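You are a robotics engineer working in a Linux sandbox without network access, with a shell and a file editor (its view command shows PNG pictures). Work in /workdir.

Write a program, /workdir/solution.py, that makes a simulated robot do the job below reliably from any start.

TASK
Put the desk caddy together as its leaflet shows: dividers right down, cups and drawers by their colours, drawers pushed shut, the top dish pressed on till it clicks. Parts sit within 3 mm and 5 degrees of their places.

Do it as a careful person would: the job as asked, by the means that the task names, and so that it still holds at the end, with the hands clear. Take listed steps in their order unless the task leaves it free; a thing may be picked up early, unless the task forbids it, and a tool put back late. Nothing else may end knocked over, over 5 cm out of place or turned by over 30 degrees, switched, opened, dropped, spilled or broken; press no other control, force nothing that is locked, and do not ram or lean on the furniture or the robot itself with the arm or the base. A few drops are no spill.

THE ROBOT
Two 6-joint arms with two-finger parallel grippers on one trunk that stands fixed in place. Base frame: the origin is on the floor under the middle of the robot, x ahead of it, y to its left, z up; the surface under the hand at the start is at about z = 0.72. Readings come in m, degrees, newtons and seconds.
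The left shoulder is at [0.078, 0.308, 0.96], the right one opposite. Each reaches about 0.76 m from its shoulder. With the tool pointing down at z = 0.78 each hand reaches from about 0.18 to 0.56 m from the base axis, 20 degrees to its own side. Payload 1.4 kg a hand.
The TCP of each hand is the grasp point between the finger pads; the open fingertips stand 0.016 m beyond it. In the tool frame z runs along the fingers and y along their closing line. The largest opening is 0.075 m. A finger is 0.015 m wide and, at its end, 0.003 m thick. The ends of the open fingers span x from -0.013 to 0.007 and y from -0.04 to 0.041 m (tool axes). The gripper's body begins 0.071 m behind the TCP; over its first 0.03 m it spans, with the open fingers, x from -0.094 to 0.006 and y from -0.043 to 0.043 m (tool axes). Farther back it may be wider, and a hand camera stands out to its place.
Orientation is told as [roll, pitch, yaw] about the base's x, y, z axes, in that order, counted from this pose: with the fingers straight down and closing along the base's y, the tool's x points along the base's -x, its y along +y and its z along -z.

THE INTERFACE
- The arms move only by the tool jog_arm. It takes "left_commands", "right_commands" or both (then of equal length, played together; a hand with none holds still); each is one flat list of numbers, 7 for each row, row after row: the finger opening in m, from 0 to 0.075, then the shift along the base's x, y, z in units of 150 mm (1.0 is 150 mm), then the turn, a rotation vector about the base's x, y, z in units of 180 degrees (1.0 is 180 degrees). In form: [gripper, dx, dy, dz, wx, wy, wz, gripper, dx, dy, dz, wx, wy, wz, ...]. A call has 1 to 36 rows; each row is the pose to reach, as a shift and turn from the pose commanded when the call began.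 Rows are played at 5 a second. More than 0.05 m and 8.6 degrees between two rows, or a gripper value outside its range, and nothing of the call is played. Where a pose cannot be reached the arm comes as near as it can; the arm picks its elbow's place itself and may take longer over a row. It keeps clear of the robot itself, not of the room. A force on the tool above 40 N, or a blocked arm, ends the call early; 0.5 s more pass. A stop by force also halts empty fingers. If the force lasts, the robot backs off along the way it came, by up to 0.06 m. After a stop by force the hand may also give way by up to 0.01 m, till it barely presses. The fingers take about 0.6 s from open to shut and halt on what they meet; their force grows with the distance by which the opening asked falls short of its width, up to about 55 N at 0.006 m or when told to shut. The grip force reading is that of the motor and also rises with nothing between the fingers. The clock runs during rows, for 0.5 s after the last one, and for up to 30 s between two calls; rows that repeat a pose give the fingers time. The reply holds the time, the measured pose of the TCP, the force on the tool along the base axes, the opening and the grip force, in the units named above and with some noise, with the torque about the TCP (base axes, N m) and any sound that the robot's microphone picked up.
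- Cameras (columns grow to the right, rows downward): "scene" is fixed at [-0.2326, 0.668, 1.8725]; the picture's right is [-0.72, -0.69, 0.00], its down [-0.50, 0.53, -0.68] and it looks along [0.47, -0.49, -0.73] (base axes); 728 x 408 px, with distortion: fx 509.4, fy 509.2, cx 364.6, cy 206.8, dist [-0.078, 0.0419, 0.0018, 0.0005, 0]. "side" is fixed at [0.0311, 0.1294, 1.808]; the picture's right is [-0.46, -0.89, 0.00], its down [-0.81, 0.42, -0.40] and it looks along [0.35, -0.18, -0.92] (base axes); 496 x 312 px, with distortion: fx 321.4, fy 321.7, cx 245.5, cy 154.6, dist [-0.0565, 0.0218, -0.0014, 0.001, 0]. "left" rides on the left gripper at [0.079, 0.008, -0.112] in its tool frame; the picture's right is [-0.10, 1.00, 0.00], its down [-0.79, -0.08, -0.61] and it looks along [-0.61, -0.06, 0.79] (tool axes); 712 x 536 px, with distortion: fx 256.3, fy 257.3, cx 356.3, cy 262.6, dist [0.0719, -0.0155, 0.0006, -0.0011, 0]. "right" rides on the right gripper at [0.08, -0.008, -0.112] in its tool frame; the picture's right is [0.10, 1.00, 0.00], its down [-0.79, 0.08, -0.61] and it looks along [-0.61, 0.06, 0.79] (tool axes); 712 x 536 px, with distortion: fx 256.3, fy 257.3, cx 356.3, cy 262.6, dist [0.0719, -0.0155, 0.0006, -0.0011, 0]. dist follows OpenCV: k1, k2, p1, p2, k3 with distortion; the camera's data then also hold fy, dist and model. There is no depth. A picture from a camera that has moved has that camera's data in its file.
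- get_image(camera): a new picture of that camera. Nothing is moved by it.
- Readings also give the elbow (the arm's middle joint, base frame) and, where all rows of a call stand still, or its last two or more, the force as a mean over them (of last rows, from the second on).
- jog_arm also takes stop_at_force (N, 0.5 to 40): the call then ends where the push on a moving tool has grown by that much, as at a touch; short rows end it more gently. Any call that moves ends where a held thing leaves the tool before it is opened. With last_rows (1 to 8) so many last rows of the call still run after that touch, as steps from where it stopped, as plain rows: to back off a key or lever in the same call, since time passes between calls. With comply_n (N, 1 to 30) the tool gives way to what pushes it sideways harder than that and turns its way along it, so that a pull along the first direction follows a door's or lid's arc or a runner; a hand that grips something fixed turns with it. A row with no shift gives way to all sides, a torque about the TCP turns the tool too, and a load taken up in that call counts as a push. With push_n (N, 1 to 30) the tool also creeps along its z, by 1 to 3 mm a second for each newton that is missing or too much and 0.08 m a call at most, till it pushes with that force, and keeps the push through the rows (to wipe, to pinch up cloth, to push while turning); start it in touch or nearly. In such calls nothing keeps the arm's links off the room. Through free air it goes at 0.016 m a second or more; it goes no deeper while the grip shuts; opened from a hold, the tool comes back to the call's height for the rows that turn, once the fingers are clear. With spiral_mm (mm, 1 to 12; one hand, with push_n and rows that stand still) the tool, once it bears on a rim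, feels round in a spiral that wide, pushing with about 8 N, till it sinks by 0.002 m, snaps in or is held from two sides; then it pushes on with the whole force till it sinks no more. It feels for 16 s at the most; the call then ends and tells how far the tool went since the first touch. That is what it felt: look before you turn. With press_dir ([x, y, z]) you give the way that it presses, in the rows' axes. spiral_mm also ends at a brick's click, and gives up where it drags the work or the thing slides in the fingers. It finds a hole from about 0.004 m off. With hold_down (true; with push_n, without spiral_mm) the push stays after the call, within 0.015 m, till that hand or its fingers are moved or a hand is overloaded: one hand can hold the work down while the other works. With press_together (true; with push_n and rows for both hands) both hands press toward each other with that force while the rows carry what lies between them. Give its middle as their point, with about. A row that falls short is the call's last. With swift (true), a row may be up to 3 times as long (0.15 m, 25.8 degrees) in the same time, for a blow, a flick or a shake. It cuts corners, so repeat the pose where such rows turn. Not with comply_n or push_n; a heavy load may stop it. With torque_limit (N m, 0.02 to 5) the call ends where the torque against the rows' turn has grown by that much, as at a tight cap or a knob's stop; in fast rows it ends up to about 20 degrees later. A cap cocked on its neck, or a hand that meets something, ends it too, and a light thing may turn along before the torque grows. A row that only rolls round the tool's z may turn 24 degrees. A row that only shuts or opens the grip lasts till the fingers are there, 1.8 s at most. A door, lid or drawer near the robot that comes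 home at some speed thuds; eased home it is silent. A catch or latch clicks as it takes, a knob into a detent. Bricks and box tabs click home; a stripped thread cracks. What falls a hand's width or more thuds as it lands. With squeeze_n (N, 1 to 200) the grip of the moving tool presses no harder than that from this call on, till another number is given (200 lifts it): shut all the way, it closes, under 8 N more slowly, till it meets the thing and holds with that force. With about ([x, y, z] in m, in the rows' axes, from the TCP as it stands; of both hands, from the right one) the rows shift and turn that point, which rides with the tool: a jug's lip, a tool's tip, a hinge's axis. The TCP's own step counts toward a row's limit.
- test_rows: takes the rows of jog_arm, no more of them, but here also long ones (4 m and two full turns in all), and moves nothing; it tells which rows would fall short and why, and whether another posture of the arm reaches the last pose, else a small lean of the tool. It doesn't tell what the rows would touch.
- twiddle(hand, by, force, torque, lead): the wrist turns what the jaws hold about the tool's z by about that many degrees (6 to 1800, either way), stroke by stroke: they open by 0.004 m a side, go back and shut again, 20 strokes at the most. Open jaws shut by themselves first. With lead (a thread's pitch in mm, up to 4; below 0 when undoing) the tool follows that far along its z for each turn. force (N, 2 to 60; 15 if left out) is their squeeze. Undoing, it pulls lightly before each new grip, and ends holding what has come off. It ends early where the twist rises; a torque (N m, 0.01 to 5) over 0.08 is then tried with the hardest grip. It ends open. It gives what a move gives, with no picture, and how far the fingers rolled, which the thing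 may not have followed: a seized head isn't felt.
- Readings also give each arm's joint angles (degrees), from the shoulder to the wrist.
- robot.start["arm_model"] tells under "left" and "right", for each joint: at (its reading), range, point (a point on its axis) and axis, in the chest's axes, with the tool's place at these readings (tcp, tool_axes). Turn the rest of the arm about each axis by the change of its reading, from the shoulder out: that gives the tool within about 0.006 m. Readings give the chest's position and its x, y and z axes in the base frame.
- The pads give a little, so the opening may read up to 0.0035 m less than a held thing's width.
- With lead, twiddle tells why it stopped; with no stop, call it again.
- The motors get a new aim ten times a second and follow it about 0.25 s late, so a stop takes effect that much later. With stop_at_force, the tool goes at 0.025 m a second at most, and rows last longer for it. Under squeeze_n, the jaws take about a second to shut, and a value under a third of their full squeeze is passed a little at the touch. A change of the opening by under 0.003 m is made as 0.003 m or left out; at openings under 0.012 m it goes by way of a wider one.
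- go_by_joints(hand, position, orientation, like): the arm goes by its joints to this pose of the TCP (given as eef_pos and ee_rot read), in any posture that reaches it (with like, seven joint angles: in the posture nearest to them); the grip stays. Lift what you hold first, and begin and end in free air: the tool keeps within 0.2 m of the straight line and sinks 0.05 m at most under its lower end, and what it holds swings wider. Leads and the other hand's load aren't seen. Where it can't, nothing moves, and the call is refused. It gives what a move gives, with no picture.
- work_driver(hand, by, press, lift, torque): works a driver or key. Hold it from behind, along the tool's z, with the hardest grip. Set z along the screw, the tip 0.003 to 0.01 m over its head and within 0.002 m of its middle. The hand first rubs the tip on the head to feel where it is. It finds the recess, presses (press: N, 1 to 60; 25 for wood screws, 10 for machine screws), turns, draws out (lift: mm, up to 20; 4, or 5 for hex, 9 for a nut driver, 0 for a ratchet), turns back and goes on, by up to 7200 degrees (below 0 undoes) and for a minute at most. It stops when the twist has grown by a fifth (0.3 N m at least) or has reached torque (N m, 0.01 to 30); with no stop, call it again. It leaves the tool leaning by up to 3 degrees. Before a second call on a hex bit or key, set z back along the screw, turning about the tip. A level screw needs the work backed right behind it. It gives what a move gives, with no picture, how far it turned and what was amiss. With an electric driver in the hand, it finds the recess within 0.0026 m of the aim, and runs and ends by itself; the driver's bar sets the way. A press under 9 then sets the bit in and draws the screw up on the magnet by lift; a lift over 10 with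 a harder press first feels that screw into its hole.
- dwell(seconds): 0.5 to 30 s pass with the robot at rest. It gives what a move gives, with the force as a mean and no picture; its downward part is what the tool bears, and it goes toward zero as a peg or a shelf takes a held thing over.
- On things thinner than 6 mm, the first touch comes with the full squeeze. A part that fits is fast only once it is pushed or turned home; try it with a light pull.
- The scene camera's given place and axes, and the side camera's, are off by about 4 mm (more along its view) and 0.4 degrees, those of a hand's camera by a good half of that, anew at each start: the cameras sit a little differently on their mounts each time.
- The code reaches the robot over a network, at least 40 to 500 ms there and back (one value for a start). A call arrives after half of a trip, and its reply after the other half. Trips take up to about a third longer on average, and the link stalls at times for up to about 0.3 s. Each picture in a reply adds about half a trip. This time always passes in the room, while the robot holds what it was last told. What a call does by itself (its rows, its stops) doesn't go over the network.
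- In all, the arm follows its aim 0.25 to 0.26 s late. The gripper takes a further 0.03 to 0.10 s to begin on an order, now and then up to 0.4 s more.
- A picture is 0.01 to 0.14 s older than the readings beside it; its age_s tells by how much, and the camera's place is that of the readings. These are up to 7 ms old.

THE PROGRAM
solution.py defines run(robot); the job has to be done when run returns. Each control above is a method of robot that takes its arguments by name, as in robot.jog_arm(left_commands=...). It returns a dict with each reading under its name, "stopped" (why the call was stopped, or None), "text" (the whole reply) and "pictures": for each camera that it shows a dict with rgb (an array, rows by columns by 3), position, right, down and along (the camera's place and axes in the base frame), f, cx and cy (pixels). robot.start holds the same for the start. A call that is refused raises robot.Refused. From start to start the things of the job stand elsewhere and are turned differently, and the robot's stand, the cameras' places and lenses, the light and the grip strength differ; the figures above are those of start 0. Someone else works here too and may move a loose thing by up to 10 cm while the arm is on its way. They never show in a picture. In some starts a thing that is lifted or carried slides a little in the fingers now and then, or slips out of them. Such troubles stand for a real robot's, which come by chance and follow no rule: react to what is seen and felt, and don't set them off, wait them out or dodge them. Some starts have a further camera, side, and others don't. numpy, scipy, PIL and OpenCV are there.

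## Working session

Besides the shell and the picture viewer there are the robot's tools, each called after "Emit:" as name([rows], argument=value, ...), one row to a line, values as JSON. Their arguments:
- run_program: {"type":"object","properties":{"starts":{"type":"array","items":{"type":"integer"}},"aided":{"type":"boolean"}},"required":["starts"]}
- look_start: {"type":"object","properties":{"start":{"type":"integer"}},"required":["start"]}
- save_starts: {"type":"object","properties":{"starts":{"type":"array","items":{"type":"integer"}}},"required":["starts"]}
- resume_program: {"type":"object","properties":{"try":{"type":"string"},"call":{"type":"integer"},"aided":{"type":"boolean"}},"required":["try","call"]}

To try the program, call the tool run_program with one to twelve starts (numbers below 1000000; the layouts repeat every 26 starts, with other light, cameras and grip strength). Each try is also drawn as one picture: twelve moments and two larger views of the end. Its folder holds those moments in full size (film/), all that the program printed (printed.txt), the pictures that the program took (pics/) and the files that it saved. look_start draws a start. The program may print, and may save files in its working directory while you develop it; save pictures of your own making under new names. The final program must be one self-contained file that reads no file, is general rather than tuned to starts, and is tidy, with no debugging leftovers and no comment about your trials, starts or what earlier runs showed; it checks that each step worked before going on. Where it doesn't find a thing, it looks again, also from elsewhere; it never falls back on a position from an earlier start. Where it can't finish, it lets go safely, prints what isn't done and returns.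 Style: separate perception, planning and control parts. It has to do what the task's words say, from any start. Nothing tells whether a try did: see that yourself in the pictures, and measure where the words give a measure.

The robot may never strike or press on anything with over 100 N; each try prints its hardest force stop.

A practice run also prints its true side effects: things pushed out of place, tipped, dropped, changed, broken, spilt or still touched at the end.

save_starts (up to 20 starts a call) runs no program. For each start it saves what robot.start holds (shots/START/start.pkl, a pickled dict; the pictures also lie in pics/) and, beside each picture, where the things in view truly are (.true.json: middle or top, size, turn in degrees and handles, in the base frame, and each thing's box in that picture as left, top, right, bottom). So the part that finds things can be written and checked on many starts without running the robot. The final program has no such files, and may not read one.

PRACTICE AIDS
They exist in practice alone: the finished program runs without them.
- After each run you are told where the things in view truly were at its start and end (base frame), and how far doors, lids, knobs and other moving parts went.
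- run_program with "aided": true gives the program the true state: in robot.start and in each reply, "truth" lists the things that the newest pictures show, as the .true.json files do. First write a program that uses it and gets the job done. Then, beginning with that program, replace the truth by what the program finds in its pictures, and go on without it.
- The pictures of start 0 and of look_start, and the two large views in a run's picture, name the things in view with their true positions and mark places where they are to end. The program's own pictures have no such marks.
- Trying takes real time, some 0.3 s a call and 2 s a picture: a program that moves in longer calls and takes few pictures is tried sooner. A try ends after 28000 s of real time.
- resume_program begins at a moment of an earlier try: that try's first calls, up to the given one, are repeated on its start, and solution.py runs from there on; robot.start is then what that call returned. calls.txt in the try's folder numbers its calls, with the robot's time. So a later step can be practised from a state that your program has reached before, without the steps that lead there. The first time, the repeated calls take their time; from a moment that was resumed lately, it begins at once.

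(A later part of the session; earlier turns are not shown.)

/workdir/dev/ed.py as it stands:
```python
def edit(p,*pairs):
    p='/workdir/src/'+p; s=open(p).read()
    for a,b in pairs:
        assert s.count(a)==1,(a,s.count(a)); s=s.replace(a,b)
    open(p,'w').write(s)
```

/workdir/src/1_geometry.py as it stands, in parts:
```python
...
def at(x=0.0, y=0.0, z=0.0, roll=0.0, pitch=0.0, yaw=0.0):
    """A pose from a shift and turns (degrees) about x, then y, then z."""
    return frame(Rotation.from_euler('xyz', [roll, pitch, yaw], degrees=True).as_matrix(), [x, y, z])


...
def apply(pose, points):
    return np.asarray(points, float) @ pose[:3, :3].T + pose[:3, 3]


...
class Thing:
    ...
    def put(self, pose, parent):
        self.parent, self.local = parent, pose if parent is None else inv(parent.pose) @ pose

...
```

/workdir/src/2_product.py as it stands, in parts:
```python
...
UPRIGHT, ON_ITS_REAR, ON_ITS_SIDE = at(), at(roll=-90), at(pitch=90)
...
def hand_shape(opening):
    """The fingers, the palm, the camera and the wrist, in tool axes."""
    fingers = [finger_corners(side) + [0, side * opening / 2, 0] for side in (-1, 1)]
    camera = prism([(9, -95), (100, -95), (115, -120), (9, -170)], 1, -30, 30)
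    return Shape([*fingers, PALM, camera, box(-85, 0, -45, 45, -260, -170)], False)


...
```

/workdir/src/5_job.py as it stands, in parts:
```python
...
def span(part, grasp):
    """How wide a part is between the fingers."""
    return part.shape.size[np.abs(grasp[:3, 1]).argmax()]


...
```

```bash
cd /workdir; sed -n 1,380p src/5_job.py
```

```text
# ======================================================================== planning

ATTEMPTS = 6
CARRY_HEIGHT = 118.0
DRAWER_CARRY_HEIGHT = 86.0
LEFT_POST = tool_pose(-125, -125, 195, heading=42, tilt=35)
RIGHT_POST = tool_pose(95, -160, 160, heading=163, tilt=40)
FINGERTIP = np.array([-2.0, 0.0, 16.0])
HANDLE = np.array([0.0, -71.0, 13.0])
BODY_VIEWS = ((-20, -15, 180, 0, 22), (-40, -50, 180, 70, 20), (-110, -70, 180, 35, 40), (-10, 10, 200, -30, 25))
TRAY_VIEWS = ((40, 20, 165, 0, 22), (-10, 20, 175, 60, 20), (-10, -20, 175, -45, 20))


@dataclass
class Handling:
    """How a kind of part is held and put in.

    grasps: tool poses in the part's axes, the best first.
    post: where the other hand watches from, in the body's axes.
    way: the part's poses in the axes of its seat, from just outside to where it is let go.
    guided: how far from the way's end it can be let go, if the fingers get no farther.
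    slack: how far its leading corners may be off that way, along each axis.
    play: how far (mm along each axis, degrees about each) it can be from its seat once it is in.
    leans: how far (degrees) it can be tipped in its holder by the closing fingers.
    stride: how far it is fed in before its place is checked again.
    watched: whether that check needs the cameras."""
    kind: str
    side: str
    squeeze: float
    grasps: list
    post: np.ndarray
    way: list
    guided: float
    slack: tuple
    play: tuple
    leans: tuple = (0,)
    stride: float = 12.0
    watched: bool = False

    @property
    def ahead(self):
        return unit((self.way[-1] - self.way[0])[:3, 3] * (np.array(self.slack) > 3.5))

    @property
    def length(self):
        return self.depth(self.way[-1])

    @property
    def porch(self):
        """Where a part is carried to before it is measured."""
        return at(*-15 * self.ahead) @ self.way[0]

    def depth(self, place):
        """How far along the way a place is."""
        return (place - self.way[0])[:3, 3] @ self.ahead

    def place(self, depth):
        depths, poses = [self.depth(p) for p in self.way], np.array([untwist(p) for p in self.way])
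        beyond = depth - np.clip(depth, depths[0], depths[-1])
        return at(*self.ahead * beyond) @ twist([np.interp(depth, depths, column) for column in poses.T])


@cache
def handling_of(part):
    top = part.shape.high[2]
    if 'long' in part.name:
        rim = 50 + (top - 54) * 0.72
        return Handling(
            'long divider', 'right', 50, [tool_pose(0, 0, top - 11, 180, tilt) for tilt in (18, 25, 32)], LEFT_POST,
            way=[at(1, 0, rim + 12), at(-2, 0, rim + 6, pitch=0.5), at(-2, 0, rim - 3, pitch=0.5),
                 at(-0.5, 0, rim - 17), at()],
            guided=25, slack=(2, 0.8, 4), play=((0.5, 0.5, 1.5), (0.5, 0.7, 0.3)), leans=tuple(range(0, 21, 2)))
    if 'cross' in part.name:
        return Handling(
            'cross divider', 'right', 50, [tool_pose(0, -7, 54, 90, tilt) for tilt in (18, 21)], LEFT_POST,
            way=[at(0, -3, 80), at(0, -3, 70), at(0, -1, 62), at(0, 1.5, 48), at(0, 1.5, 36), at(z=28), at()],
            guided=21, slack=(1, 2, 4), play=((0.5, 0.5, 1.5), 0.7))
    if 'cup' in part.name:
        rim = 74 if 'blue' in part.name else 55
        return Handling(
            'cup', 'right', 25, [tool_pose(0, 0, top - 1, 90, tilt) for tilt in (14, 19, 24, 30)], LEFT_POST,
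            way=[at(z=rim + 8), at(z=0.5)], guided=20, slack=(1, 1, 4), play=((2, 2, 1), 0.8))
    if 'drawer' in part.name:
        return Handling(
            'drawer', 'left', 22, [tool_pose(0, -42, 22, 90, tilt) for tilt in (30, 26, 22)], RIGHT_POST,
            way=[at(0, -131, 7), at(0, -116, 7), at(0, -107, 2), at(0, -95, 0.8), at(0, -66, 0.8)],
            guided=12, slack=(1, 4, 2), play=((0.4, 4, 0.25), 0.3), watched=True)
    return Handling(
        'dish', 'left', 18, [tool_pose(0, 0, 26, 90, tilt) for tilt in range(20, 46, 5)], at(z=40) @ RIGHT_POST,
        way=[at(-1.5, -2.5, 15.5, -4, 4), at(-1.5, -2.5, 7.5, -4, 4), at(0.7, 1.5, 5, -3.5, 3.5), at(0.3, 0.5, 2)],
        guided=3.8, slack=(1, 1.2, 4), play=((1, 1, 2), (1.2, 1, 0.6)), stride=2.2, watched=True)


def within(goal, distance):
    """A test for being near a pose."""
    return lambda pose: apart(pose, goal)[0] < distance


def comfortable(arm, pose):
    """The pose, moved off the trunk, or drawn toward the shoulder and tilted outward, as far as the arm needs."""
    outward = unit(np.r_[pose[:2, 3] - arm.shoulder[:2], 0])
    turn = Rotation.from_rotvec(np.cross(outward, [0, 0, 1]) * np.radians(1.0)).as_matrix()
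    for _ in range(40):
        if arm.ease(pose) > 4:
            break
        if arm.room_from_trunk(pose) <= 4:
            pose = at(x=3) @ pose
        else:
            pose = frame(turn @ pose[:3, :3], pose[:3, 3] - 2 * outward)
    return pose


def raised(arm, pose, height):
    """A pose that the arm can take over this one, with the TCP at least so high over the desk."""
    return comfortable(arm, at(z=max(0, DESK + height - pose[2, 3])) @ pose)


def viewpoint(arm, x, y, heading, back, height):
    """A pose from which a hand looks along a heading at a point of the desk, without crowding the shoulder."""
    pose = at(x, y, DESK, yaw=heading) @ tool_pose(-back, 0, height, tilt=12)
    return comfortable(arm, at(x=max(0, 270 - pose[0, 3])) @ pose)


def span(part, grasp):
    """How wide a part is between the fingers."""
    return part.shape.size[np.abs(grasp[:3, 1]).argmax()]


def holds(arm, part, grasp):
    return not arm.lost and max(1, span(part, grasp) - 4) < arm.opening < span(part, grasp) + 6


def ease_of_way(arm, handling, seat, grasp):
    return min(arm.ease_for_fine_work(seat @ place @ grasp) for place in (handling.porch, handling.way[-1]))


def ease_of_pick(arm, part, grasp, lean):
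    taken = part.pose @ at(roll=lean) @ grasp
    return min(arm.ease(taken), arm.ease(at(z=15) @ taken) + 4)


def choose_grasp(arm, part, seat, may_lean):
    """The grasp, and the lean given to the part, that the arm can best take at the part and at its seat."""
    handling = handling_of(part)

    def cost(option):
        (rank, grasp), lean = option
        pick, way = ease_of_pick(arm, part, grasp, lean), ease_of_way(arm, handling, seat, grasp)
        return (rank + 0.5 * lean + 0.4 * max(0, 11 - pick) + 0.25 * max(0, 18 - way)
                + 4 * max(0, 3 - pick, -way))
    (_, grasp), lean = min(itertools.product(enumerate(handling.grasps), handling.leans if may_lean else [0]), key=cost)
    return grasp, lean


def possible_grasps(arm, part):
    """The grasp in which a part is held, or those in which it can be picked up, the best first."""
    if part.parent is arm:
        return [inv(part.local)]
    handling = handling_of(part)
    eases = [max(ease_of_pick(arm, part, grasp, lean) for lean in handling.leans) for grasp in handling.grasps]
    return [grasp for grasp, ease in zip(handling.grasps, eases) if ease >= min(5, max(eases))]


def clearance(points, tray):
    """The least distance on the desk from some points to a tray."""
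    beyond = np.abs(apply(inv(tray.pose), points)[:, :2]) - tray.shape.high[:2]
    return beyond.max(1).min()


def awkwardness(kit, pose, arm, grasps):
    """How ill a place of the body suits an arm with some parts' grasps, and how little room it leaves the drawers."""
    outline = [(x, y, 0) for x in (-120, 120) for y in (-60, 0, 60)] + [(x, -185, 0) for x in (-138, -42)]
    room = min(clearance(apply(pose, outline), tray) for tray in (kit.dividers_tray, kit.drawers_tray))
    ease = min(max(ease_of_way(arm, handling_of(part), pose @ kit.seats[part.name], grasp) - 2 * rank
                   for rank, grasp in enumerate(options)) for part, options in grasps.items())
    return (max(0, 20 - ease) / 7) ** 2 + ((yaw_of(pose) - SQUARE_ON) / 8) ** 2 + (max(0, 22 - room) / 8) ** 2


def better_place(kit, arm, parts):
    """A place near the body's own that suits an arm clearly better for some parts, or None."""
    here, grasps = kit.body.pose, {part: possible_grasps(arm, part) for part in parts}
    bad = awkwardness(kit, here, arm, grasps)
    if bad < 3:
        return None

    def cost(place):
        pose = at(*place[:2], DESK, yaw=place[2])
        distance, angle = apart(here, pose)
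        return awkwardness(kit, pose, arm, grasps) + (distance / 70) ** 2 + (angle / 40) ** 2
    simplex = np.array([515, here[1, 3], SQUARE_ON]) + np.vstack([np.zeros(3), np.diag([15, -15, 3])])
    x, y, yaw = minimize(cost, simplex[0], method='Nelder-Mead',
                         options={'initial_simplex': simplex, 'xatol': 1, 'fatol': 0.05}).x
    goal = at(x, y, DESK, yaw=yaw)
    dev_say('body', dev_pose(here), bad, dev_pose(goal), awkwardness(kit, goal, arm, grasps))  #dev
    return goal if awkwardness(kit, goal, arm, grasps) < bad - 2 else None


def rest_of(pose):
    """On which of its faces a part lies."""
    return max(RESTS, key=lambda rest: rest[2, :3] @ pose[2, :3])


class Righting:
    """Plans one pick and put-down that leaves a fallen or badly turned part nearer to being fit to pick up."""

    def __init__(self, kit, arm, part):
        self.arm, self.part = arm, part
        self.trays = kit.dividers_tray, kit.drawers_tray
        others = [thing for thing in (kit.body, *self.trays, *kit.parts) if thing is not part]
        self.obstacles = np.vstack([apply(thing.pose, thing.shape.points[::5]) for thing in others])

    def next_rest(self, rest):
        """How the part lies after a quarter turn toward upright, about an axis that the fingers can span."""
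        across = np.abs(np.cross(rest[2, :3], UPRIGHT[2, :3])) @ self.part.shape.size
        return UPRIGHT if 1 < across < 60 else ON_ITS_REAR

    def grasps(self, rest, following):
        """Grasps at the edge about which the part is turned that clear the desk both ways that it is to lie."""
        shape, up, aside = self.part.shape, rest[2, :3], self.next_rest(rest)[2, :3]
        if not 1 < np.abs(np.cross(up, aside)) @ shape.size < 60:
            return []
        inset = np.clip(shape.size - 22, 0, 12) + 10 * (shape.size > 100)
        edge = frame(np.c_[-aside, np.cross(aside, up), up], shape.middle + (up + aside) * (shape.size / 2 - inset))
        grasps = [edge @ tool_pose(0, 0, 0, tilt=tilt) @ at(yaw=flip) for tilt in range(-20, 66, 5) for flip in (0, 180)]
        return [grasp for grasp in grasps
                if all(hand_shape(0).lowest(shape.resting(r, 0, 0, 0) @ grasp) > 2 for r in (rest, following))]

    def room(self, shape, pose):
        near = self.obstacles[norm(self.obstacles - pose[:3, 3], axis=1) < norm(shape.corners, axis=1).max() + 20]
        return shape.distance(apply(inv(pose), near)).min(initial=20)

    def strain(self, pose, grasp):
        """How near to a limit of the arm or to other things the hand comes in a grasp of the part at a pose."""
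        ease = self.arm.ease(pose @ grasp)
        room = self.room(hand_shape(span(self.part, grasp) + 16), pose @ grasp) if ease > 2 else -np.inf
        return (max(0, 15 - ease) / 10) ** 2 + (max(0, 10 - room) / 8) ** 2 if room > -3 else np.inf

    def places(self, rest):
        """Free places on the near part of the desk and the trays, where the part may lie in a certain way."""
        shape = self.part.shape
        bounds = Shape([box(*np.c_[shape.low, shape.high].ravel())], False)
        for x, y, yaw in itertools.product((335, 370, 405, 440), range(0, 380, 35), range(0, 360, 30)):
            point = np.array([[x, y * self.arm.sign, DESK]])
            floor = DESK + FLOOR * any(clearance(point, tray) < 0 for tray in self.trays)
            pose = shape.resting(at(yaw=yaw) @ rest, *point[0, :2], floor)
            if self.room(bounds, pose) > 8:
                yield pose

    def plan(self):
        """The grasp and the new place, or None. A part that can't be raised as it lies is turned on the level first."""
        start, rest = self.part.pose, rest_of(self.part.pose)
        for following in (rest,) if rest is UPRIGHT else (self.next_rest(rest), rest):
            picks = sorted(((self.strain(start, g), g) for g in self.grasps(rest, following)), key=lambda p: p[0])
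            picks = [(strain, grasp) for strain, grasp in picks[:8] if strain < np.inf]
            later = (handling_of(self.part).grasps if following is UPRIGHT
                     else self.grasps(following, self.next_rest(following)))
            best = np.inf, None
            for pose in self.places(following) if picks and later else ():
                cost, k = min((strain + self.strain(pose, grasp), k) for k, (strain, grasp) in enumerate(picks))
                cost += (apart(start, pose)[0] / 250) ** 2
                if cost < best[0]:
                    cost += min(self.strain(pose, grasp) for grasp in later)
                if cost < best[0]:
                    best = cost, (picks[k][1], pose)
            if best[1]:
                dev_say('righting', best[0], 'pick', dev_tool(self.arm, start @ best[1][0]), 'put', dev_tool(self.arm, best[1][1] @ best[1][0]), dev_pose(best[1][1]))  #dev
                return best[1]
        return None


# ======================================================================== the job


class Assembler:
    def __init__(self, robot):
        self.kit = Kit()
        self.arms = {side: Arm(robot, side) for side in ('right', 'left')}
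        self.scene = Scene(self.kit, list(self.arms.values()))
        self.body = self.kit.body
        self.trays = {'right': self.kit.dividers_tray, 'left': self.kit.drawers_tray}
        self.origin = None

    def other(self, arm):
        return self.arms['left' if arm.side == 'right' else 'right']

    def seat(self, part):
        return self.body.pose @ self.kit.seats[part.name]

    def offset(self, part):
        """The part's pose in the axes of its seat."""
        return inv(self.seat(part)) @ part.pose

    # ---- getting about

    def safe_height(self, arm, *poses):
        """How high over the desk the TCP must be, turned as it is or as some poses are, to pass over everything."""
        loads = itertools.product([p for p in self.kit.parts if p.parent is arm], [arm.pose, *poses])
        return max([150] + [CARRY_HEIGHT + tool[2, 3] - p.shape.lowest(tool @ p.local) for p, tool in loads])

    def travel(self, arm, pose):
        """Rises, crosses over and comes down to a pose."""
        height = self.safe_height(arm, pose)
        rise = raised(arm, arm.pose, height)
        arm.local = np.eye(4)
        over = raised(arm, pose, height)
        halfway = arm.forward((arm.joints_for(rise) + arm.joints_for(over)) / 2 + arm.offsets)
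        hump = [raised(arm, halfway, height)] if halfway[2, 3] < DESK + height - 25 else []
        arm.go(rise, *hump, over, pose)

    def carry_low(self, arm, pose):
        """Takes a drawer to a pose by way of the desk's front, passing over the other drawers."""
        height = max(DRAWER_CARRY_HEIGHT, pose[2, 3] - DESK)
        first, last = raised(arm, arm.pose, height), raised(arm, pose, height)
        lane = min(first[0, 3], last[0, 3])
        arm.local = np.eye(4)
        corners = [comfortable(arm, at(lane - last[0, 3], end[1, 3] - last[1, 3]) @ last) for end in (first, last)]
        arm.go(first, *corners, last, comfortable(arm, pose), pace=15)

    def park(self, arm):
        pose = tool_pose(340, 310 * arm.sign, 960, tilt=10)
        if apart(arm.pose, pose)[0] > 40:
            self.travel(arm, pose)

    def clear_away(self, arm):
        """Takes a hand out of the other's way; one that holds a drawer stays low."""
        if any(p.parent is arm and handling_of(p).kind == 'drawer' for p in self.kit.parts):
            self.carry_low(arm, tool_pose(arm.pose[0, 3], 250, DESK + DRAWER_CARRY_HEIGHT, tilt=26))
        else:
            self.park(arm)

    def post(self, arm, handling):
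        """Sets a hand where its camera watches the other hand's work."""
        pose = comfortable(arm, self.body.pose @ handling.post)
        if apart(arm.pose, pose)[0] > 20:
            if norm(self.other(arm).pose[:2, 3] - pose[:2, 3]) < 260:
                self.clear_away(self.other(arm))
            self.travel(arm, pose)

    def hover(self, arm, part, handling):
        """Sets a hand where its own camera sees a part in the body from the front."""
        y, tilt = (-138, 30) if handling.kind == 'drawer' else (-20, 22)
        self.travel(arm, raised(arm, self.seat(part) @ tool_pose(0, y, part.shape.high[2] + 45, 90, tilt), 135))

    def lookouts(self, arm, x, y):
        """Takes a hand to one place after another from which it sees the desk round a point."""
        heading = np.clip(np.degrees(np.arctan2(y - arm.shoulder[1], x - arm.shoulder[0])), -25, 25)
        for dx, dy in ((0, 0), (-50, 0), (0, 90), (0, -90), (60, 0)):
            self.travel(arm, viewpoint(arm, x + dx, y + dy, heading, 80, 250))
            yield x + dx, y + dy

    # ---- finding things

    def find_base(self, arm, base, x, y):
        """Finds the body or a tray round a point."""
        if not any(self.scene.discover(arm, base, *place) for place in self.lookouts(arm, x, y)):
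            raise Setback(f'the {base.name} was not found')

    def survey(self):
        """Finds the body and the trays, and calibrates each arm from several views of them."""
        for arm in self.arms.values():
            with suppress(Setback):
                arm.jump(tool_pose(340, 310 * arm.sign, 980, tilt=10))
        for arm in self.arms.values():
            self.survey_base(arm, self.body, -30, BODY_VIEWS)
            self.survey_base(arm, self.trays[arm.side], 280 * arm.sign, TRAY_VIEWS)
            self.park(arm)

    def survey_base(self, arm, base, y, views):
        for _ in range(3):
            with suppress(Setback):
                self.find_base(arm, base, 505, y)
                seen = [self.scene.sight(arm, base)]
                for dx, dy, z, heading, tilt in views:
                    place = at(*base.pose[:3, 3]) @ tool_pose(dx, -dy * arm.sign, z, -heading * arm.sign, tilt)
                    self.travel(arm, comfortable(arm, place))
                    seen.append(self.scene.sight(arm, base))
                if sum(seen) >= 3 and any(seen[-2:]):
                    return
            self.scene.forget(base)
```

```bash
cd /workdir; sed -n 380,760p src/5_job.py
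```

```text
            self.scene.forget(base)
        raise Setback(f'the {base.name} could not be measured')

    def check_body(self, arm):
        """Makes sure where the body is, looking for it widely if it has moved."""
        fit = self.scene.look([arm], self.body, base_doubt=flat_doubt(6, 3))
        if fit.saw(self.body) and fit.amount[self.body] > 120:
            return
        self.clear_away(self.other(arm))
        self.find_base(arm, self.body, *self.body.pose[:2, 3])

    def find_part(self, arm, part):
        """Finds a part that is not where it was."""
        tray = self.trays[arm.side]
        self.park(self.other(arm))
        for place in self.lookouts(arm, *apply(part.pose, part.shape.middle)[:2]):
            if not self.scene.look([arm], tray, base_doubt=flat_doubt(6, 3)).saw(tray, 0.35):
                self.scene.discover(arm, tray, *tray.pose[:2, 3])
            if part.parent is tray and self.scene.look([arm], tray, part, [flat_doubt(6, 4)]).saw(part, 0.5):
                return
            if self.scene.seek(arm, part, *place, 140) and self.inspect(arm, part):
                return
        raise Setback(f'the {part.name} was not found')

    def inspect(self, arm, part):
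        """Looks at a loose part from near by and from several sides. Tells whether it is there, and how it lies."""
        x, y, _ = apply(part.pose, part.shape.middle)
        self.travel(arm, viewpoint(arm, x, y, 0, 50, 150))
        if not self.scene.seek(arm, part, x, y, 35):
            return False
        poses, votes = flips(part.shape, part.pose), 0
        for heading in (-60, 60, 0):
            self.travel(arm, viewpoint(arm, x, y, heading, 50, 150))
            fits, poses = self.scene.weigh(arm, part, poses)
            votes += np.array([fit.evidence(part) for fit in fits])
        part.put(poses[votes.argmax()], None)
        dev_inspected(part, votes)  #dev
        return votes.max() > 8

    # ---- the body

    def shift_body(self, goal):
        """Slides the body over the desk by its tower."""
        arm = self.arms['left']
        self.park(self.other(arm))
        grasps = [tool_pose(TOWER_X, 0, 96, 90, tilt) for tilt in range(24, 61, 6)]
        grasp = max(grasps, key=lambda g: min(16, arm.ease(at(z=30) @ self.body.pose @ g), arm.ease(goal @ g)))
        arm.grip(FULLY_OPEN)
        self.travel(arm, raised(arm, self.body.pose @ grasp, 160))
        self.close_in(arm, self.body, None, grasp, 140)
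        arm.grip(0, 25)
        held = inv(arm.pose) @ self.body.pose
        arm.glide(goal @ grasp, pace=4)
        arm.relax()
        slid = arm.pose @ held
        self.body.local = at(*slid[:2, 3], DESK, yaw=yaw_of(slid))
        arm.grip(FULLY_OPEN)
        arm.glide(raised(arm, arm.pose, 160), pace=10)
        self.check_body(arm)

    def make_handy(self, arm, part):
        """Slides the body to where an arm works well on it, for this part and the arm's next ones."""
        parts = [p for p in self.kit.parts
                 if p is part or handling_of(p).side == arm.side and p.parent is not self.body]
        for _ in range(2):
            goal = better_place(self.kit, arm, parts)
            if goal is None:
                return
            if part.parent is self.arms['left']:
                self.set_down(arm, part, self.origin)
            self.shift_body(goal)

    # ---- picking up

    def close_in(self, arm, base, part, grasp, hover):
        """Brings the open fingers down round a part, or the body, looking again on the way."""
        thing = part or base
        unsure = doubt((3, 3, 1), (0.5, 0.5, 2)) if thing.parent else doubt((3, 3, 2), (1.5, 1.5, 2))
        for height, slack in ((hover, 6), (hover - 30, 4), (0, 4), (0, 2)):
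            if not self.scene.look([arm], base, part, [unsure]).saw(thing, 0.33):
                raise Setback(f'the {thing.name} is not where it was')
            goal = raised(arm, thing.pose @ grasp, height)
            if slack > 2:
                arm.glide(goal, pace=6)
            if not arm.settle(goal, within(goal, slack)) and apart(arm.pose, goal)[0] > 5.5:
                raise Setback(f'the fingers met something near the {thing.name}')

    def pick(self, arm, part, grasp, lean=0):
        handling, base = handling_of(part), part.parent or self.trays[arm.side]
        dev_say('grasp', part.name, 'lean', lean, 'tilt', np.degrees(np.arccos(-grasp[2, 2])), 'ease', arm.ease(part.pose @ at(roll=lean) @ grasp))  #dev
        top = apply(part.pose, part.shape.corners)[:, 2].max() - DESK
        arm.grip(span(part, grasp) + (14 if base is self.body else 17 if part.parent is None else 22 + 1.6 * lean))
        self.travel(arm, raised(arm, part.pose @ at(roll=lean) @ grasp, top + 75))
        self.close_in(arm, base, part, at(roll=lean) @ grasp, top + 55)
        arm.grip(0, handling.squeeze)
        dev_say('gripped', arm.opening, untwist(inv(part.pose @ at(roll=lean) @ grasp) @ arm.pose))  #dev
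        if not holds(arm, part, grasp):
            raise Setback(f'the fingers missed the {part.name}')
        taken = part.pose
        part.parent, part.local = arm, inv(grasp)
        if base is self.body:
            self.withdraw(arm, part, handling, handling.depth(self.offset(part)) - 15)
        else:
            self.origin = taken
            arm.glide(taken @ at(roll=lean) @ at(z=25) @ grasp, pace=4)

    def set_down(self, arm, part, place):
        """Puts a held part down at a place on the desk or a tray."""
        pose = place @ inv(part.local)
        low = handling_of(part).kind == 'drawer' and apart(part.pose, place)[1] < 30
        (self.carry_low if low else self.travel)(arm, comfortable(arm, at(z=25) @ pose))
        arm.glide(comfortable(arm, at(z=-2) @ pose))
        arm.relax()
        arm.grip(arm.opening + 15)
        part.put(place, None)
        arm.glide(raised(arm, arm.pose, self.safe_height(arm)), pace=8)

    def set_right(self, arm, part):
        """Finds a loose part, and stands it up or turns it till it can be picked up as it has to be."""
        for _ in range(5):
            self.find_part(arm, part)
            upright = rest_of(part.pose) is UPRIGHT
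            ease = max(ease_of_pick(arm, part, grasp, 0) for grasp in handling_of(part).grasps)
            plan = None if upright and (part.parent or ease > 2) else Righting(self.kit, arm, part).plan()
            if plan is None:
                break
            self.pick(arm, part, plan[0])
            self.set_down(arm, part, plan[1])
        if not upright:
            raise Setback(f'the {part.name} has fallen over and cannot be stood up')

    # ---- putting in

    def holding_at(self, part, place):
        """The tool pose that holds a part at a place, in the axes of its seat."""
        return self.seat(part) @ place @ inv(part.local)

    def measure_held(self, arm, part, slide=2.0, turn=1.5, least=0.33):
        """Measures the held part against the body with both cameras; it may have slid or turned between the pads."""
        pads = inv(part.local) @ at(z=8)
        doubts = [doubt((k * slide, 1.2, k * slide), (0.7, k * turn, 0.7), pads) for k in (1, 2.5, 5)]
        fit = self.scene.look([arm, self.other(arm)], self.body, part, doubts)
        if not fit.saw(self.body) or not fit.saw(part, least):
            raise Setback(f'the {part.name} or the body was not seen')

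    def line_up(self, arm, part, handling):
        """Carries a held part to just outside its seat."""
        aside = at(x=4 * (handling.kind == 'long divider'))
        if handling.kind == 'drawer':
            self.carry_low(arm, self.holding_at(part, handling.porch))
        else:
            lift = max(7, CARRY_HEIGHT - 5 - (self.kit.seats[part.name] @ handling.porch)[2, 3])
            self.travel(arm, comfortable(arm, self.holding_at(part, at(z=lift) @ aside @ handling.porch)))
        self.measure_held(arm, part, 4, 2)
        arm.glide(self.holding_at(part, aside @ handling.place(-8)), self.holding_at(part, handling.way[0]), pace=4)

    def aim_part(self, arm, part, handling, place):
        """Brings the leading corners of a held part to where they are at a place."""
        corners = box(*np.c_[part.shape.low, part.shape.high].ravel())
        corners = corners[np.argsort(corners @ handling.ahead)[4:]]

        def miss(tool):
            return np.abs(apply(inv(self.seat(part)) @ tool @ part.local, corners) - apply(place, corners)).max(0)
        arm.settle(self.holding_at(part, place), lambda tool: (miss(tool) < handling.slack).all())
        dev_say('  aimed', miss(arm.pose))  #dev
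        if miss(arm.pose).max() > 10:
            raise Setback(f'something is in the way of the {part.name}')

    def advance(self, arm, part, handling, depth, aside):
        """Feeds a held part on from a depth, a little aside of its way at first. Tells whether it got to the end."""
        end = handling.length + 3
        self.aim_part(arm, part, handling, at(*aside) @ handling.place(depth))
        while depth < end:
            depths = np.linspace(depth, min(depth + handling.stride, end), 2 + int(handling.stride / 4))[1:]
            arm.glide(*[self.holding_at(part, at(*aside) @ handling.place(d)) for d in depths], pace=3.2)
            if handling.watched:
                self.measure_held(arm, part)
            dev_say('  way', handling.place(depths[-1])[:3, 3], dev_pose(inv(handling.place(depths[-1])) @ self.offset(part)))  #dev
            reached = handling.depth(self.offset(part))
            if depths[-1] - reached > 6.5:
                break
            depth, aside = max(depths[-1], reached), aside * 0.7
        return apart(self.offset(part), handling.way[-1])[0] < handling.guided

    def withdraw(self, arm, part, handling, depth=0.0):
        """Takes a held part back along its way to a depth."""
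        now = self.offset(part)
        pose = self.holding_at(part, at(*handling.ahead * min(0, depth - handling.depth(now))) @ now)
        arm.glide(pose if arm.can_reach(pose) else comfortable(arm, pose), pace=4)

    def is_on_its_way(self, part, handling):
        depth = handling.depth(self.offset(part))
        return depth > -5 and apart(self.offset(part), handling.place(depth))[0] < 15

    def insert(self, arm, part, handling):
        """Feeds a part in. Where it catches, it is drawn back, measured and tried again, more and more aside."""
        depth = max(0.0, handling.depth(self.offset(part)))
        if not self.is_on_its_way(part, handling):
            self.line_up(arm, part, handling)
            depth = 0.0
        for attempt in range(12):
            self.measure_held(arm, part)
            aside = RANDOM.uniform(-1, 1, 3) * (np.array(handling.slack) < 1.5) * min(2.0, 0.5 * max(0, attempt - 1))
            if self.advance(arm, part, handling, depth, aside):
                return
            back = 16 if handling.watched else 7
            depth = 0.0 if attempt % 3 == 2 else max(0.0, handling.depth(self.offset(part)) - back)
            self.withdraw(arm, part, handling, depth)
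        raise Setback(f'the {part.name} did not go in')

    def release(self, arm, part, handling):
        """Lets go of a part that is in: a cup in the middle of its cell, a divider or the dish pressed down."""
        if handling.kind == 'cup':
            self.measure_held(arm, part, least=0.25)
            self.aim_part(arm, part, handling, handling.way[-1])
        elif handling.kind != 'drawer':
            arm.press(arm.pose, np.array([0, 0, -4.0]))
        dev_say('  bottom', dev_pose(self.offset(part)))  #dev
        if handling.kind != 'cup':
            arm.relax()
        place = self.offset(part) if handling.kind == 'drawer' else np.eye(4)
        part.parent, part.local = self.body, self.kit.seats[part.name] @ place
        arm.grip(span(part, handling.grasps[0]) + 14)
        arm.glide(raised(arm, at(z=45) @ arm.pose, 0), pace=8)

    # ---- pushing home

    def with_fingertip(self, point, tilt):
        """The tool pose that sets the shut fingertips at a point of the body."""
        return self.body.pose @ tool_pose(*point, 90, tilt) @ at(*-FINGERTIP)

    def shut_drawer(self, arm, part):
        """Pushes a drawer in by its handle. The strokes are short and rise a little, lest it wedge."""
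        arm.grip(0, 20)
        for _ in range(6):
            self.measure_placed(arm, part)
            x, y, z = apply(part.local, HANDLE)
            stroke = 24 if y < HANDLE[1] - 28 else HANDLE[1] + 6 - y
            start = self.with_fingertip((x, y - 12, z - 3), 45)
            if apart(arm.pose, start)[0] > 25:
                arm.go(at(z=max(35, arm.pose[2, 3] - start[2, 3])) @ start, at(z=35) @ start)
            arm.glide(start, pace=6)
            arm.settle(start, within(start, 2))
            arm.glide(self.with_fingertip((x, y + stroke, z + 3), 45), pace=4)
            dev_say('  pushed', stroke, dev_pose(inv(self.with_fingertip((x, y + stroke, z + 4), 45)) @ arm.pose))  #dev
            arm.glide(self.with_fingertip((x, y + stroke - 20, z + 4), 45), pace=8)
            part.local = at(y=min(stroke, HANDLE[1] - y)) @ part.local
            if y + stroke > HANDLE[1]:
                break

    def press_dish(self, arm, part):
        """Presses on the dish's floor, harder and harder, till it clicks."""
        arm.grip(0, 20)
        tilt = max(range(10, 35, 4), key=lambda t: min(14, arm.ease(self.with_fingertip((TOWER_X, 0, 125), t))))
        self.travel(arm, self.with_fingertip((TOWER_X, 0, 130), tilt))
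        self.measure_placed(arm, part)
        touch = self.with_fingertip((TOWER_X, 0, 98), tilt)
        arm.glide(touch)
        for force in (12, 20, 28, 34):
            if not arm.heard_click:
                arm.press(touch, np.array([0, 0, -force]))
                dev_say('  press', force, dev_pose(inv(touch) @ arm.pose))  #dev
        arm.relax()
        arm.glide(self.with_fingertip((TOWER_X, 0, 135), tilt), pace=8)

    def measure_placed(self, arm, part):
        """Measures a part in the body; it may have stopped anywhere along its way."""
        handling = handling_of(part)
        shift, turn = handling.play
        short = min(0, self.offset(part)[:3, 3] @ handling.ahead)
        part.local = self.kit.seats[part.name] @ at(*short * handling.ahead)
        doubts = [doubt(shift + extra * np.abs(handling.ahead), turn) for extra in (0, 10)]
        fit = self.scene.look([arm, self.other(arm)], self.body, part, doubts, flat_doubt(4, 2))
        if not fit.saw(self.body) or not fit.saw(part, 0.25):
            raise Setback(f'the {part.name} was not seen in the body')

    def is_seated(self, arm, part, tolerance):
        distance, angle = apart(part.pose, self.seat(part))
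        dev_say('SEATED?', part.name, distance, angle, dev_truth(self, part))  #dev
        if handling_of(part).kind == 'dish':
            return arm.heard_click
        return distance < tolerance and angle < 4

    # ---- the whole job

    def fit_part(self, part, tolerance):
        """Takes a part from whatever state it is in to its seat."""
        handling = handling_of(part)
        arm = self.arms[handling.side]
        if part.parent is self.body:
            self.post(self.other(arm), handling)
            self.hover(arm, part, handling)
            self.measure_placed(arm, part)
            if self.is_seated(arm, part, tolerance):
                return
        if part.parent is not self.body or handling.kind != 'drawer':
            self.make_handy(arm, part)
            self.post(self.other(arm), handling)
            if part.parent is not arm:
                self.pick(arm, part, *choose_grasp(arm, part, self.seat(part), part.parent is not self.body))
            arm.heard = ''
            self.insert(arm, part, handling)
            self.release(arm, part, handling)
        if handling.kind == 'drawer':
            self.shut_drawer(arm, part)
        if handling.kind == 'dish':
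            self.press_dish(arm, part)
        self.hover(arm, part, handling)
        self.measure_placed(arm, part)
        if not self.is_seated(arm, part, tolerance):
            raise Setback(f'the {part.name} is not right home')

    def free_hands(self, part):
        """Takes both hands out of touch with everything but a part that is held."""
        handling = handling_of(part)
        for arm in self.arms.values():
            arm.relax()
            if part.parent is arm and not holds(arm, part, inv(part.local)):
                inside = self.is_on_its_way(part, handling) and handling.depth(self.offset(part)) > handling.length / 2
                part.put(part.pose, self.body if inside else None)
            if part.parent is not arm:
                if arm.asked_opening == 0:
                    arm.grip(arm.opening + 14)
                arm.glide(comfortable(arm, arm.pose @ at(z=-15)), pace=8)
            elif self.is_on_its_way(part, handling):
                self.withdraw(arm, part, handling, -15)
            low = part.parent is arm and handling.kind == 'drawer'
            arm.glide(raised(arm, arm.pose, DRAWER_CARRY_HEIGHT if low else self.safe_height(arm)), pace=8)

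    def recover(self, part):
        """After a setback: frees the hands and finds out where things are."""
        arm = self.arms[handling_of(part).side]
        self.free_hands(part)
        if part.parent is arm and rest_of(self.origin) is not UPRIGHT:
            self.set_down(arm, part, self.origin)
        self.check_body(self.other(arm) if part.parent is arm else arm)
        if part.parent not in (arm, self.body):
            self.set_right(arm, part)

    def persist(self, part):
        """Fits a part, trying again after each setback. Tells whether it is in its seat."""
        for attempt in range(ATTEMPTS):
            try:
                if attempt:
                    self.recover(part)
                self.fit_part(part, 2.2 if attempt < 2 else 3.0)
                return True
            except Setback as setback:
                print(f'Setback: {setback}.')
                dev_say('SETBACK', setback)  #dev
        return False

    def stand_back(self):
        """Puts down what is still held and takes the hands away."""
        for part in self.kit.parts:
            if isinstance(part.parent, Arm):
                with suppress(Setback):
                    self.free_hands(part)
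                with suppress(Setback):
                    if isinstance(part.parent, Arm):
                        self.set_down(part.parent, part, self.origin)
        for arm in self.arms.values():
            with suppress(Setback):
                self.park(arm)

    def assemble(self):
        done = []
        try:
            self.survey()
            done = list(itertools.takewhile(self.persist, self.kit.parts))
            done = [part for part in done if handling_of(part).kind != 'drawer' or self.persist(part)]
        except Setback as setback:
            print(f'Setback: {setback}.')
        self.stand_back()
        print('Not done:', ', '.join(p.name for p in self.kit.parts if p not in done) or 'nothing')


def run(robot):
    Assembler(robot).assemble()
```

```bash
cd /workdir/dev; cat ed.py; cat mk.sh; cat x_drop.py; cat mkres.py; cat build.py; cat lg.sh
```

```text
def edit(p,*pairs):
    p='/workdir/src/'+p; s=open(p).read()
    for a,b in pairs:
        assert s.count(a)==1,(a,s.count(a)); s=s.replace(a,b)
    open(p,'w').write(s)
mk () 
{ 
    ( cat x_drop.py;
    echo "SEED=$3; PLAN=$4" ) > /tmp/x.py;
    python3 mkres.py $1 $2 /tmp/x.py
}
def drop(job,part,rng,height,tip):
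    h=handling_of(part); arm=job.arms[h.side]
    job.pick(arm,part,*choose_grasp(arm,part,job.seat(part),False))
    p=arm.pose; z=rng.uniform(*height)
    for _ in range(20):
        goal=at(*p[:2,3]+rng.uniform(-10,10,2),p[2,3]+z-25,rng.uniform(-tip,tip),rng.uniform(-tip,tip),rng.uniform(-50,50))@at(*-p[:3,3])@p
        if arm.ease(goal)>3: break
    arm.glide(at(z=z-25)@p,goal,pace=8); arm.grip(75); part.put(part.pose,None)
def trial(job,part,n):
    arm=job.arms[handling_of(part).side]; c=DEV['calls']; ok=False
    for k in range(2):
        try:
            job.recover(part); ok=True; break
        except Setback as e: print('setback',e); dev_say('SETBACK',e)
    print(n,part.name,c,DEV['calls'],dev_where(part)[-45:]); dev_say('RESULT',dev_where(part)); return ok
def experiment(job,things):
    rng=np.random.default_rng(SEED); dead=set()
    for n,(name,height,tip) in enumerate(PLAN):
        part=things[name]
        if name in dead: continue
        try:
            job.park(job.other(job.arms[handling_of(part).side]))
            if height: drop(job,part,rng,height,tip)
        except Setback as e: print('drop failed',e); dev_say('DROPFAIL',e)
        if not trial(job,part,n): dead.add(name)
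"""mkres.py RUN CALL EXPFILE: build solution.py that restores the state at a look and runs an experiment"""
import sys,glob,subprocess
subprocess.run(['python3','build.py'])
d=sorted(glob.glob(f'/workdir/runs/{sys.argv[1]}*'))[0]
s=open('/workdir/solution.py').read()+f'''
import json
def run(robot):
    d={d!r}; look=next(l for l in pickle.load(open(d+'/looks.pkl','rb')) if l['call']=={int(sys.argv[2])}); st=look['after']
    class R: pass
    r=R(); r.start={{'pictures':{{}}}}
    for h in('left','right'):
        r.start.update({{h+'_eef_pos':[.3,.3 if h=='left' else -.3,1],h+'_ee_rot':[0,0,0],h+'_opening':.075}}); r.start['pictures'][h]=json.load(open(d+f'/pics/000_{{h}}.json'))
    DEV['job']=job=Assembler(r); k=job.kit; things={{t.name:t for t in [k.body,k.dividers_tray,k.drawers_tray]+k.parts}}
    for n,(p,l) in st['things'].items(): things[n].parent=things.get(p) or job.arms.get(p); things[n].local=l.copy()
    for h,dd in st['arms'].items():
        a=job.arms[h]; a.robot=DevRobot(robot)
        for kk,v in dd.items(): setattr(a,kk,copy.copy(v))
        for f,side in zip(a.fingers,(-1,1)): f.local=at(y=side*a.opening/2)
    job.scene.known=[things[n] for n in st['known']]; DEV['truth']=look['truth']; DEV['calls']=look['call']
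    try: experiment(job,things)
    except Exception: dev_say('CRASH', traceback.format_exc()); print('CRASH', traceback.format_exc()[-600:])
    pickle.dump(DEV['looks'], open('looks.pkl', 'wb')); pickle.dump(DEV['moves'], open('moves.pkl', 'wb'))
'''+open(sys.argv[3]).read()
compile(s,'s','exec'); open('/workdir/solution.py','w').write(s)
import glob,sys
s=''.join(open(f).read() for f in sorted(glob.glob('/workdir/src/[1-9]_*.py')))
if 'final' in sys.argv: s=''.join(l for l in s.splitlines(True) if not l.rstrip().endswith('#dev'))
else: s+=open('/workdir/dev/hooks.py').read()
compile(s,'solution.py','exec'); open('/workdir/solution.py','w').write(s); print(len(s.splitlines()),'lines')
#!/bin/bash
# lg.sh RUN FROM TO [pattern]: compact log between calls
f=$(ls -d /workdir/runs/$1* | head -1)/dev.txt
sed -E 's/^([ 0-9.]+)(\[[0-9]+ [0-9]+s\])/\2 (\1)/' $f | awk -v a=${2:-0} -v b=${3:-99999} '{ if (match($0,/^\[[0-9]+/)) n=substr($0,2,RLENGTH-1)+0; if (n>=a && n<=b) print }' | sed -E 's/ [0-9]+s\]/]/; s/ +/ /g; s/\[ /[/g; s/ \]/]/g; s/-0\. /0 /g; s/\. / /g; s/\.\]/]/g; s/ tilt 0$//' | grep -E "${4:-.}" | cut -c1-${W:-220}
```

```bash
cd /workdir/dev; cat > /tmp/e.py <<'EOF'
from ed import edit
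edit('5_job.py',
("""        part.put(poses[votes.argmax()], None)
""","""        odds = votes * [UPRIGHT_ODDS if rest_of(pose) is UPRIGHT else 1 for pose in poses]
        part.put(poses[odds.argmax()], None)
"""),
("""ATTEMPTS = 6
""","""ATTEMPTS = 6
UPRIGHT_ODDS = 1.3
"""),
("""taken @ at(roll=lean) @ at(z=25) @ grasp""","""taken @ at(roll=lean) @ at(*25 * rest_of(taken)[2, :3]) @ grasp"""),
("""        ease = self.arm.ease(pose @ grasp)
        room = self.room(hand_shape(span(self.part, grasp) + 16), pose @ grasp) if ease > 2 else -np.inf
""","""        tool, hand = pose @ grasp, hand_shape(span(self.part, grasp) + 16)
        ease = min(self.arm.ease(tool), self.arm.ease(at(z=25) @ tool) + 4, off_trunk(apply(tool, hand.corners)))
        room = self.room(hand, tool) if ease > 2 else -np.inf
"""),
("""def rest_of(pose):""","""def off_trunk(points):
    \"\"\"How far some points stay in front of the trunk or over it.\"\"\"
    return np.maximum(points[:, 0] - 165, points[:, 2] - 930).min()


def rest_of(pose):"""),
)
EOF
PYTHONPATH=. python3 /tmp/e.py; . ./mk.sh; mk 032_start76 205 2 "[('blue cup',(60,115),10)]*3+[('yellow drawer',(40,90),6)]*2+[('pink cup',(60,115),10)]*2+[('red drawer',(40,90),6),('green drawer',(40,90),6)]"; ls /workdir/runs | tail -5
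```

```text
1816 lines
032_start84
033_start77
034_start77
035_start77
036_start76
```

Emit:
resume_program(try="032_start76", call=205, aided=true)

```text
start 76: the program ran to its end; ended at 1499 s after 371 calls; force stops 0; side effects: caddy pens on the floor; picture: runs/037_start76/film.png
truly, at the start (base frame, m): caddy body middle [0.567, -0.041, 0.77], turned -82.0 degrees; low long divider middle [0.565, -0.302, 0.751], turned -91.0 degrees; tall long divider middle [0.615, -0.303, 0.759], turned -91.0 degrees; sloped cross divider middle [0.474, -0.264, 0.762], turned -91.0 degrees; sloped cross divider middle [0.472, -0.334, 0.762], turned -91.0 degrees; blue pen cup middle [0.364, -0.252, 0.773], turned -91.0 degrees; pink clip cup middle [0.362, -0.342, 0.761], turned -91.0 degrees; red caddy drawer middle [0.375, 0.276, 0.737], turned -89.0 degrees; yellow caddy drawer middle [0.376, 0.19, 0.737], turned -89.0 degrees; green caddy drawer middle [0.53, 0.278, 0.737], turned -89.0 degrees; caddy top dish middle [0.534, 0.192, 0.735], turned -89.0 degrees; caddy drawers tray middle [0.452, 0.234, 0.725], turned -89.0 degrees; caddy dividers tray middle [0.485, -0.3, 0.729], turned -91.0 degrees; loose stack of plastic gloves middle [0.584, -0.548, 0.723], its own corners [[0.527, -0.481, 0.722], [0.524, -0.614, 0.723], [0.664, -0.604, 0.723], [0.644, -0.473, 0.722]], 100% lying open
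truly, at the end (base frame, m): caddy body middle [0.52, -0.048, 0.77], turned -92.0 degrees; low long divider middle [0.5, -0.077, 0.751], turned -91.0 degrees; tall long divider middle [0.538, -0.078, 0.759], turned -91.0 degrees; sloped cross divider middle [0.52, -0.048, 0.762], turned -91.0 degrees; sloped cross divider middle [0.519, -0.107, 0.762], turned -91.0 degrees; blue pen cup middle [0.283, -0.251, 0.016], turned 120.0 degrees; pink clip cup middle [0.396, -0.351, 0.761], turned 179.0 degrees; red caddy drawer middle [0.375, 0.274, 0.737], turned -98.0 degrees; yellow caddy drawer middle [0.354, 0.182, 0.737], turned -105.0 degrees; green caddy drawer middle [0.524, 0.287, 0.737], turned -78.0 degrees; caddy top dish middle [0.534, 0.192, 0.735], turned -89.0 degrees; caddy drawers tray middle [0.452, 0.234, 0.725], turned -89.0 degrees; packet of large gloves middle [0.611, 0.442, 0.723], its own corners [[0.498, 0.349, 0.721], [0.613, 0.355, 0.72], [0.613, 0.53, 0.72], [0.499, 0.534, 0.726]], 75% lying open; caddy dividers tray middle [0.478, -0.296, 0.729], turned -91.0 degrees; upper organiser drawer middle [0.861, 0.23, 0.789], slid to 0.0 (shut 0.0, open 0.145); lower organiser drawer middle [0.861, 0.23, 0.739], slid to 0.0 (shut 0.0, open 0.145)
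truly, parts that move: upper organiser drawer slides from 0 (shut) to 145 (open) mm: 0 at the start, 0 to 0 on the way, 0 at the end; lower organiser drawer slides from 0 (shut) to 145 (open) mm: 0 at the start, 0 to 0 on the way, 0 at the end
setback the blue cup was not found
setback the blue cup was not found
0 blue cup 220 264  yaw -66 TRUE [0.283, -0.251, 0.016] 120.0 89
3 yellow drawer 280 298  yaw -122 TRUE [0.353, 0.171, 0.741] -124.0 5
4 yellow drawer 312 330  yaw -103 TRUE [0.354, 0.182, 0.737] -105.0 0
solution.py:1496: UserWarning: Gimbal lock detected. Setting third angle to zero since it is not possible to uniquely determine all angles.
  plan = None if upright and (part.parent or ease > 2) else Righting(self.kit, arm, part).plan()
5 pink cup 344 422 1.] yaw -1 TRUE [0.394, -0.353, 0.761] -3.0 0
6 pink cup 435 511  yaw -179 TRUE [0.396, -0.351, 0.761] 179.0 0
7 red drawer 527 545 .] yaw -96 TRUE [0.375, 0.274, 0.737] -98.0 0
8 green drawer 558 576 .] yaw -76 TRUE [0.524, 0.287, 0.737] -78.0 0
```

```bash
cd /workdir/dev; python3 build.py; rm -rf ../src_bak037; cp -r ../src ../src_bak037
```

```text
1816 lines
```

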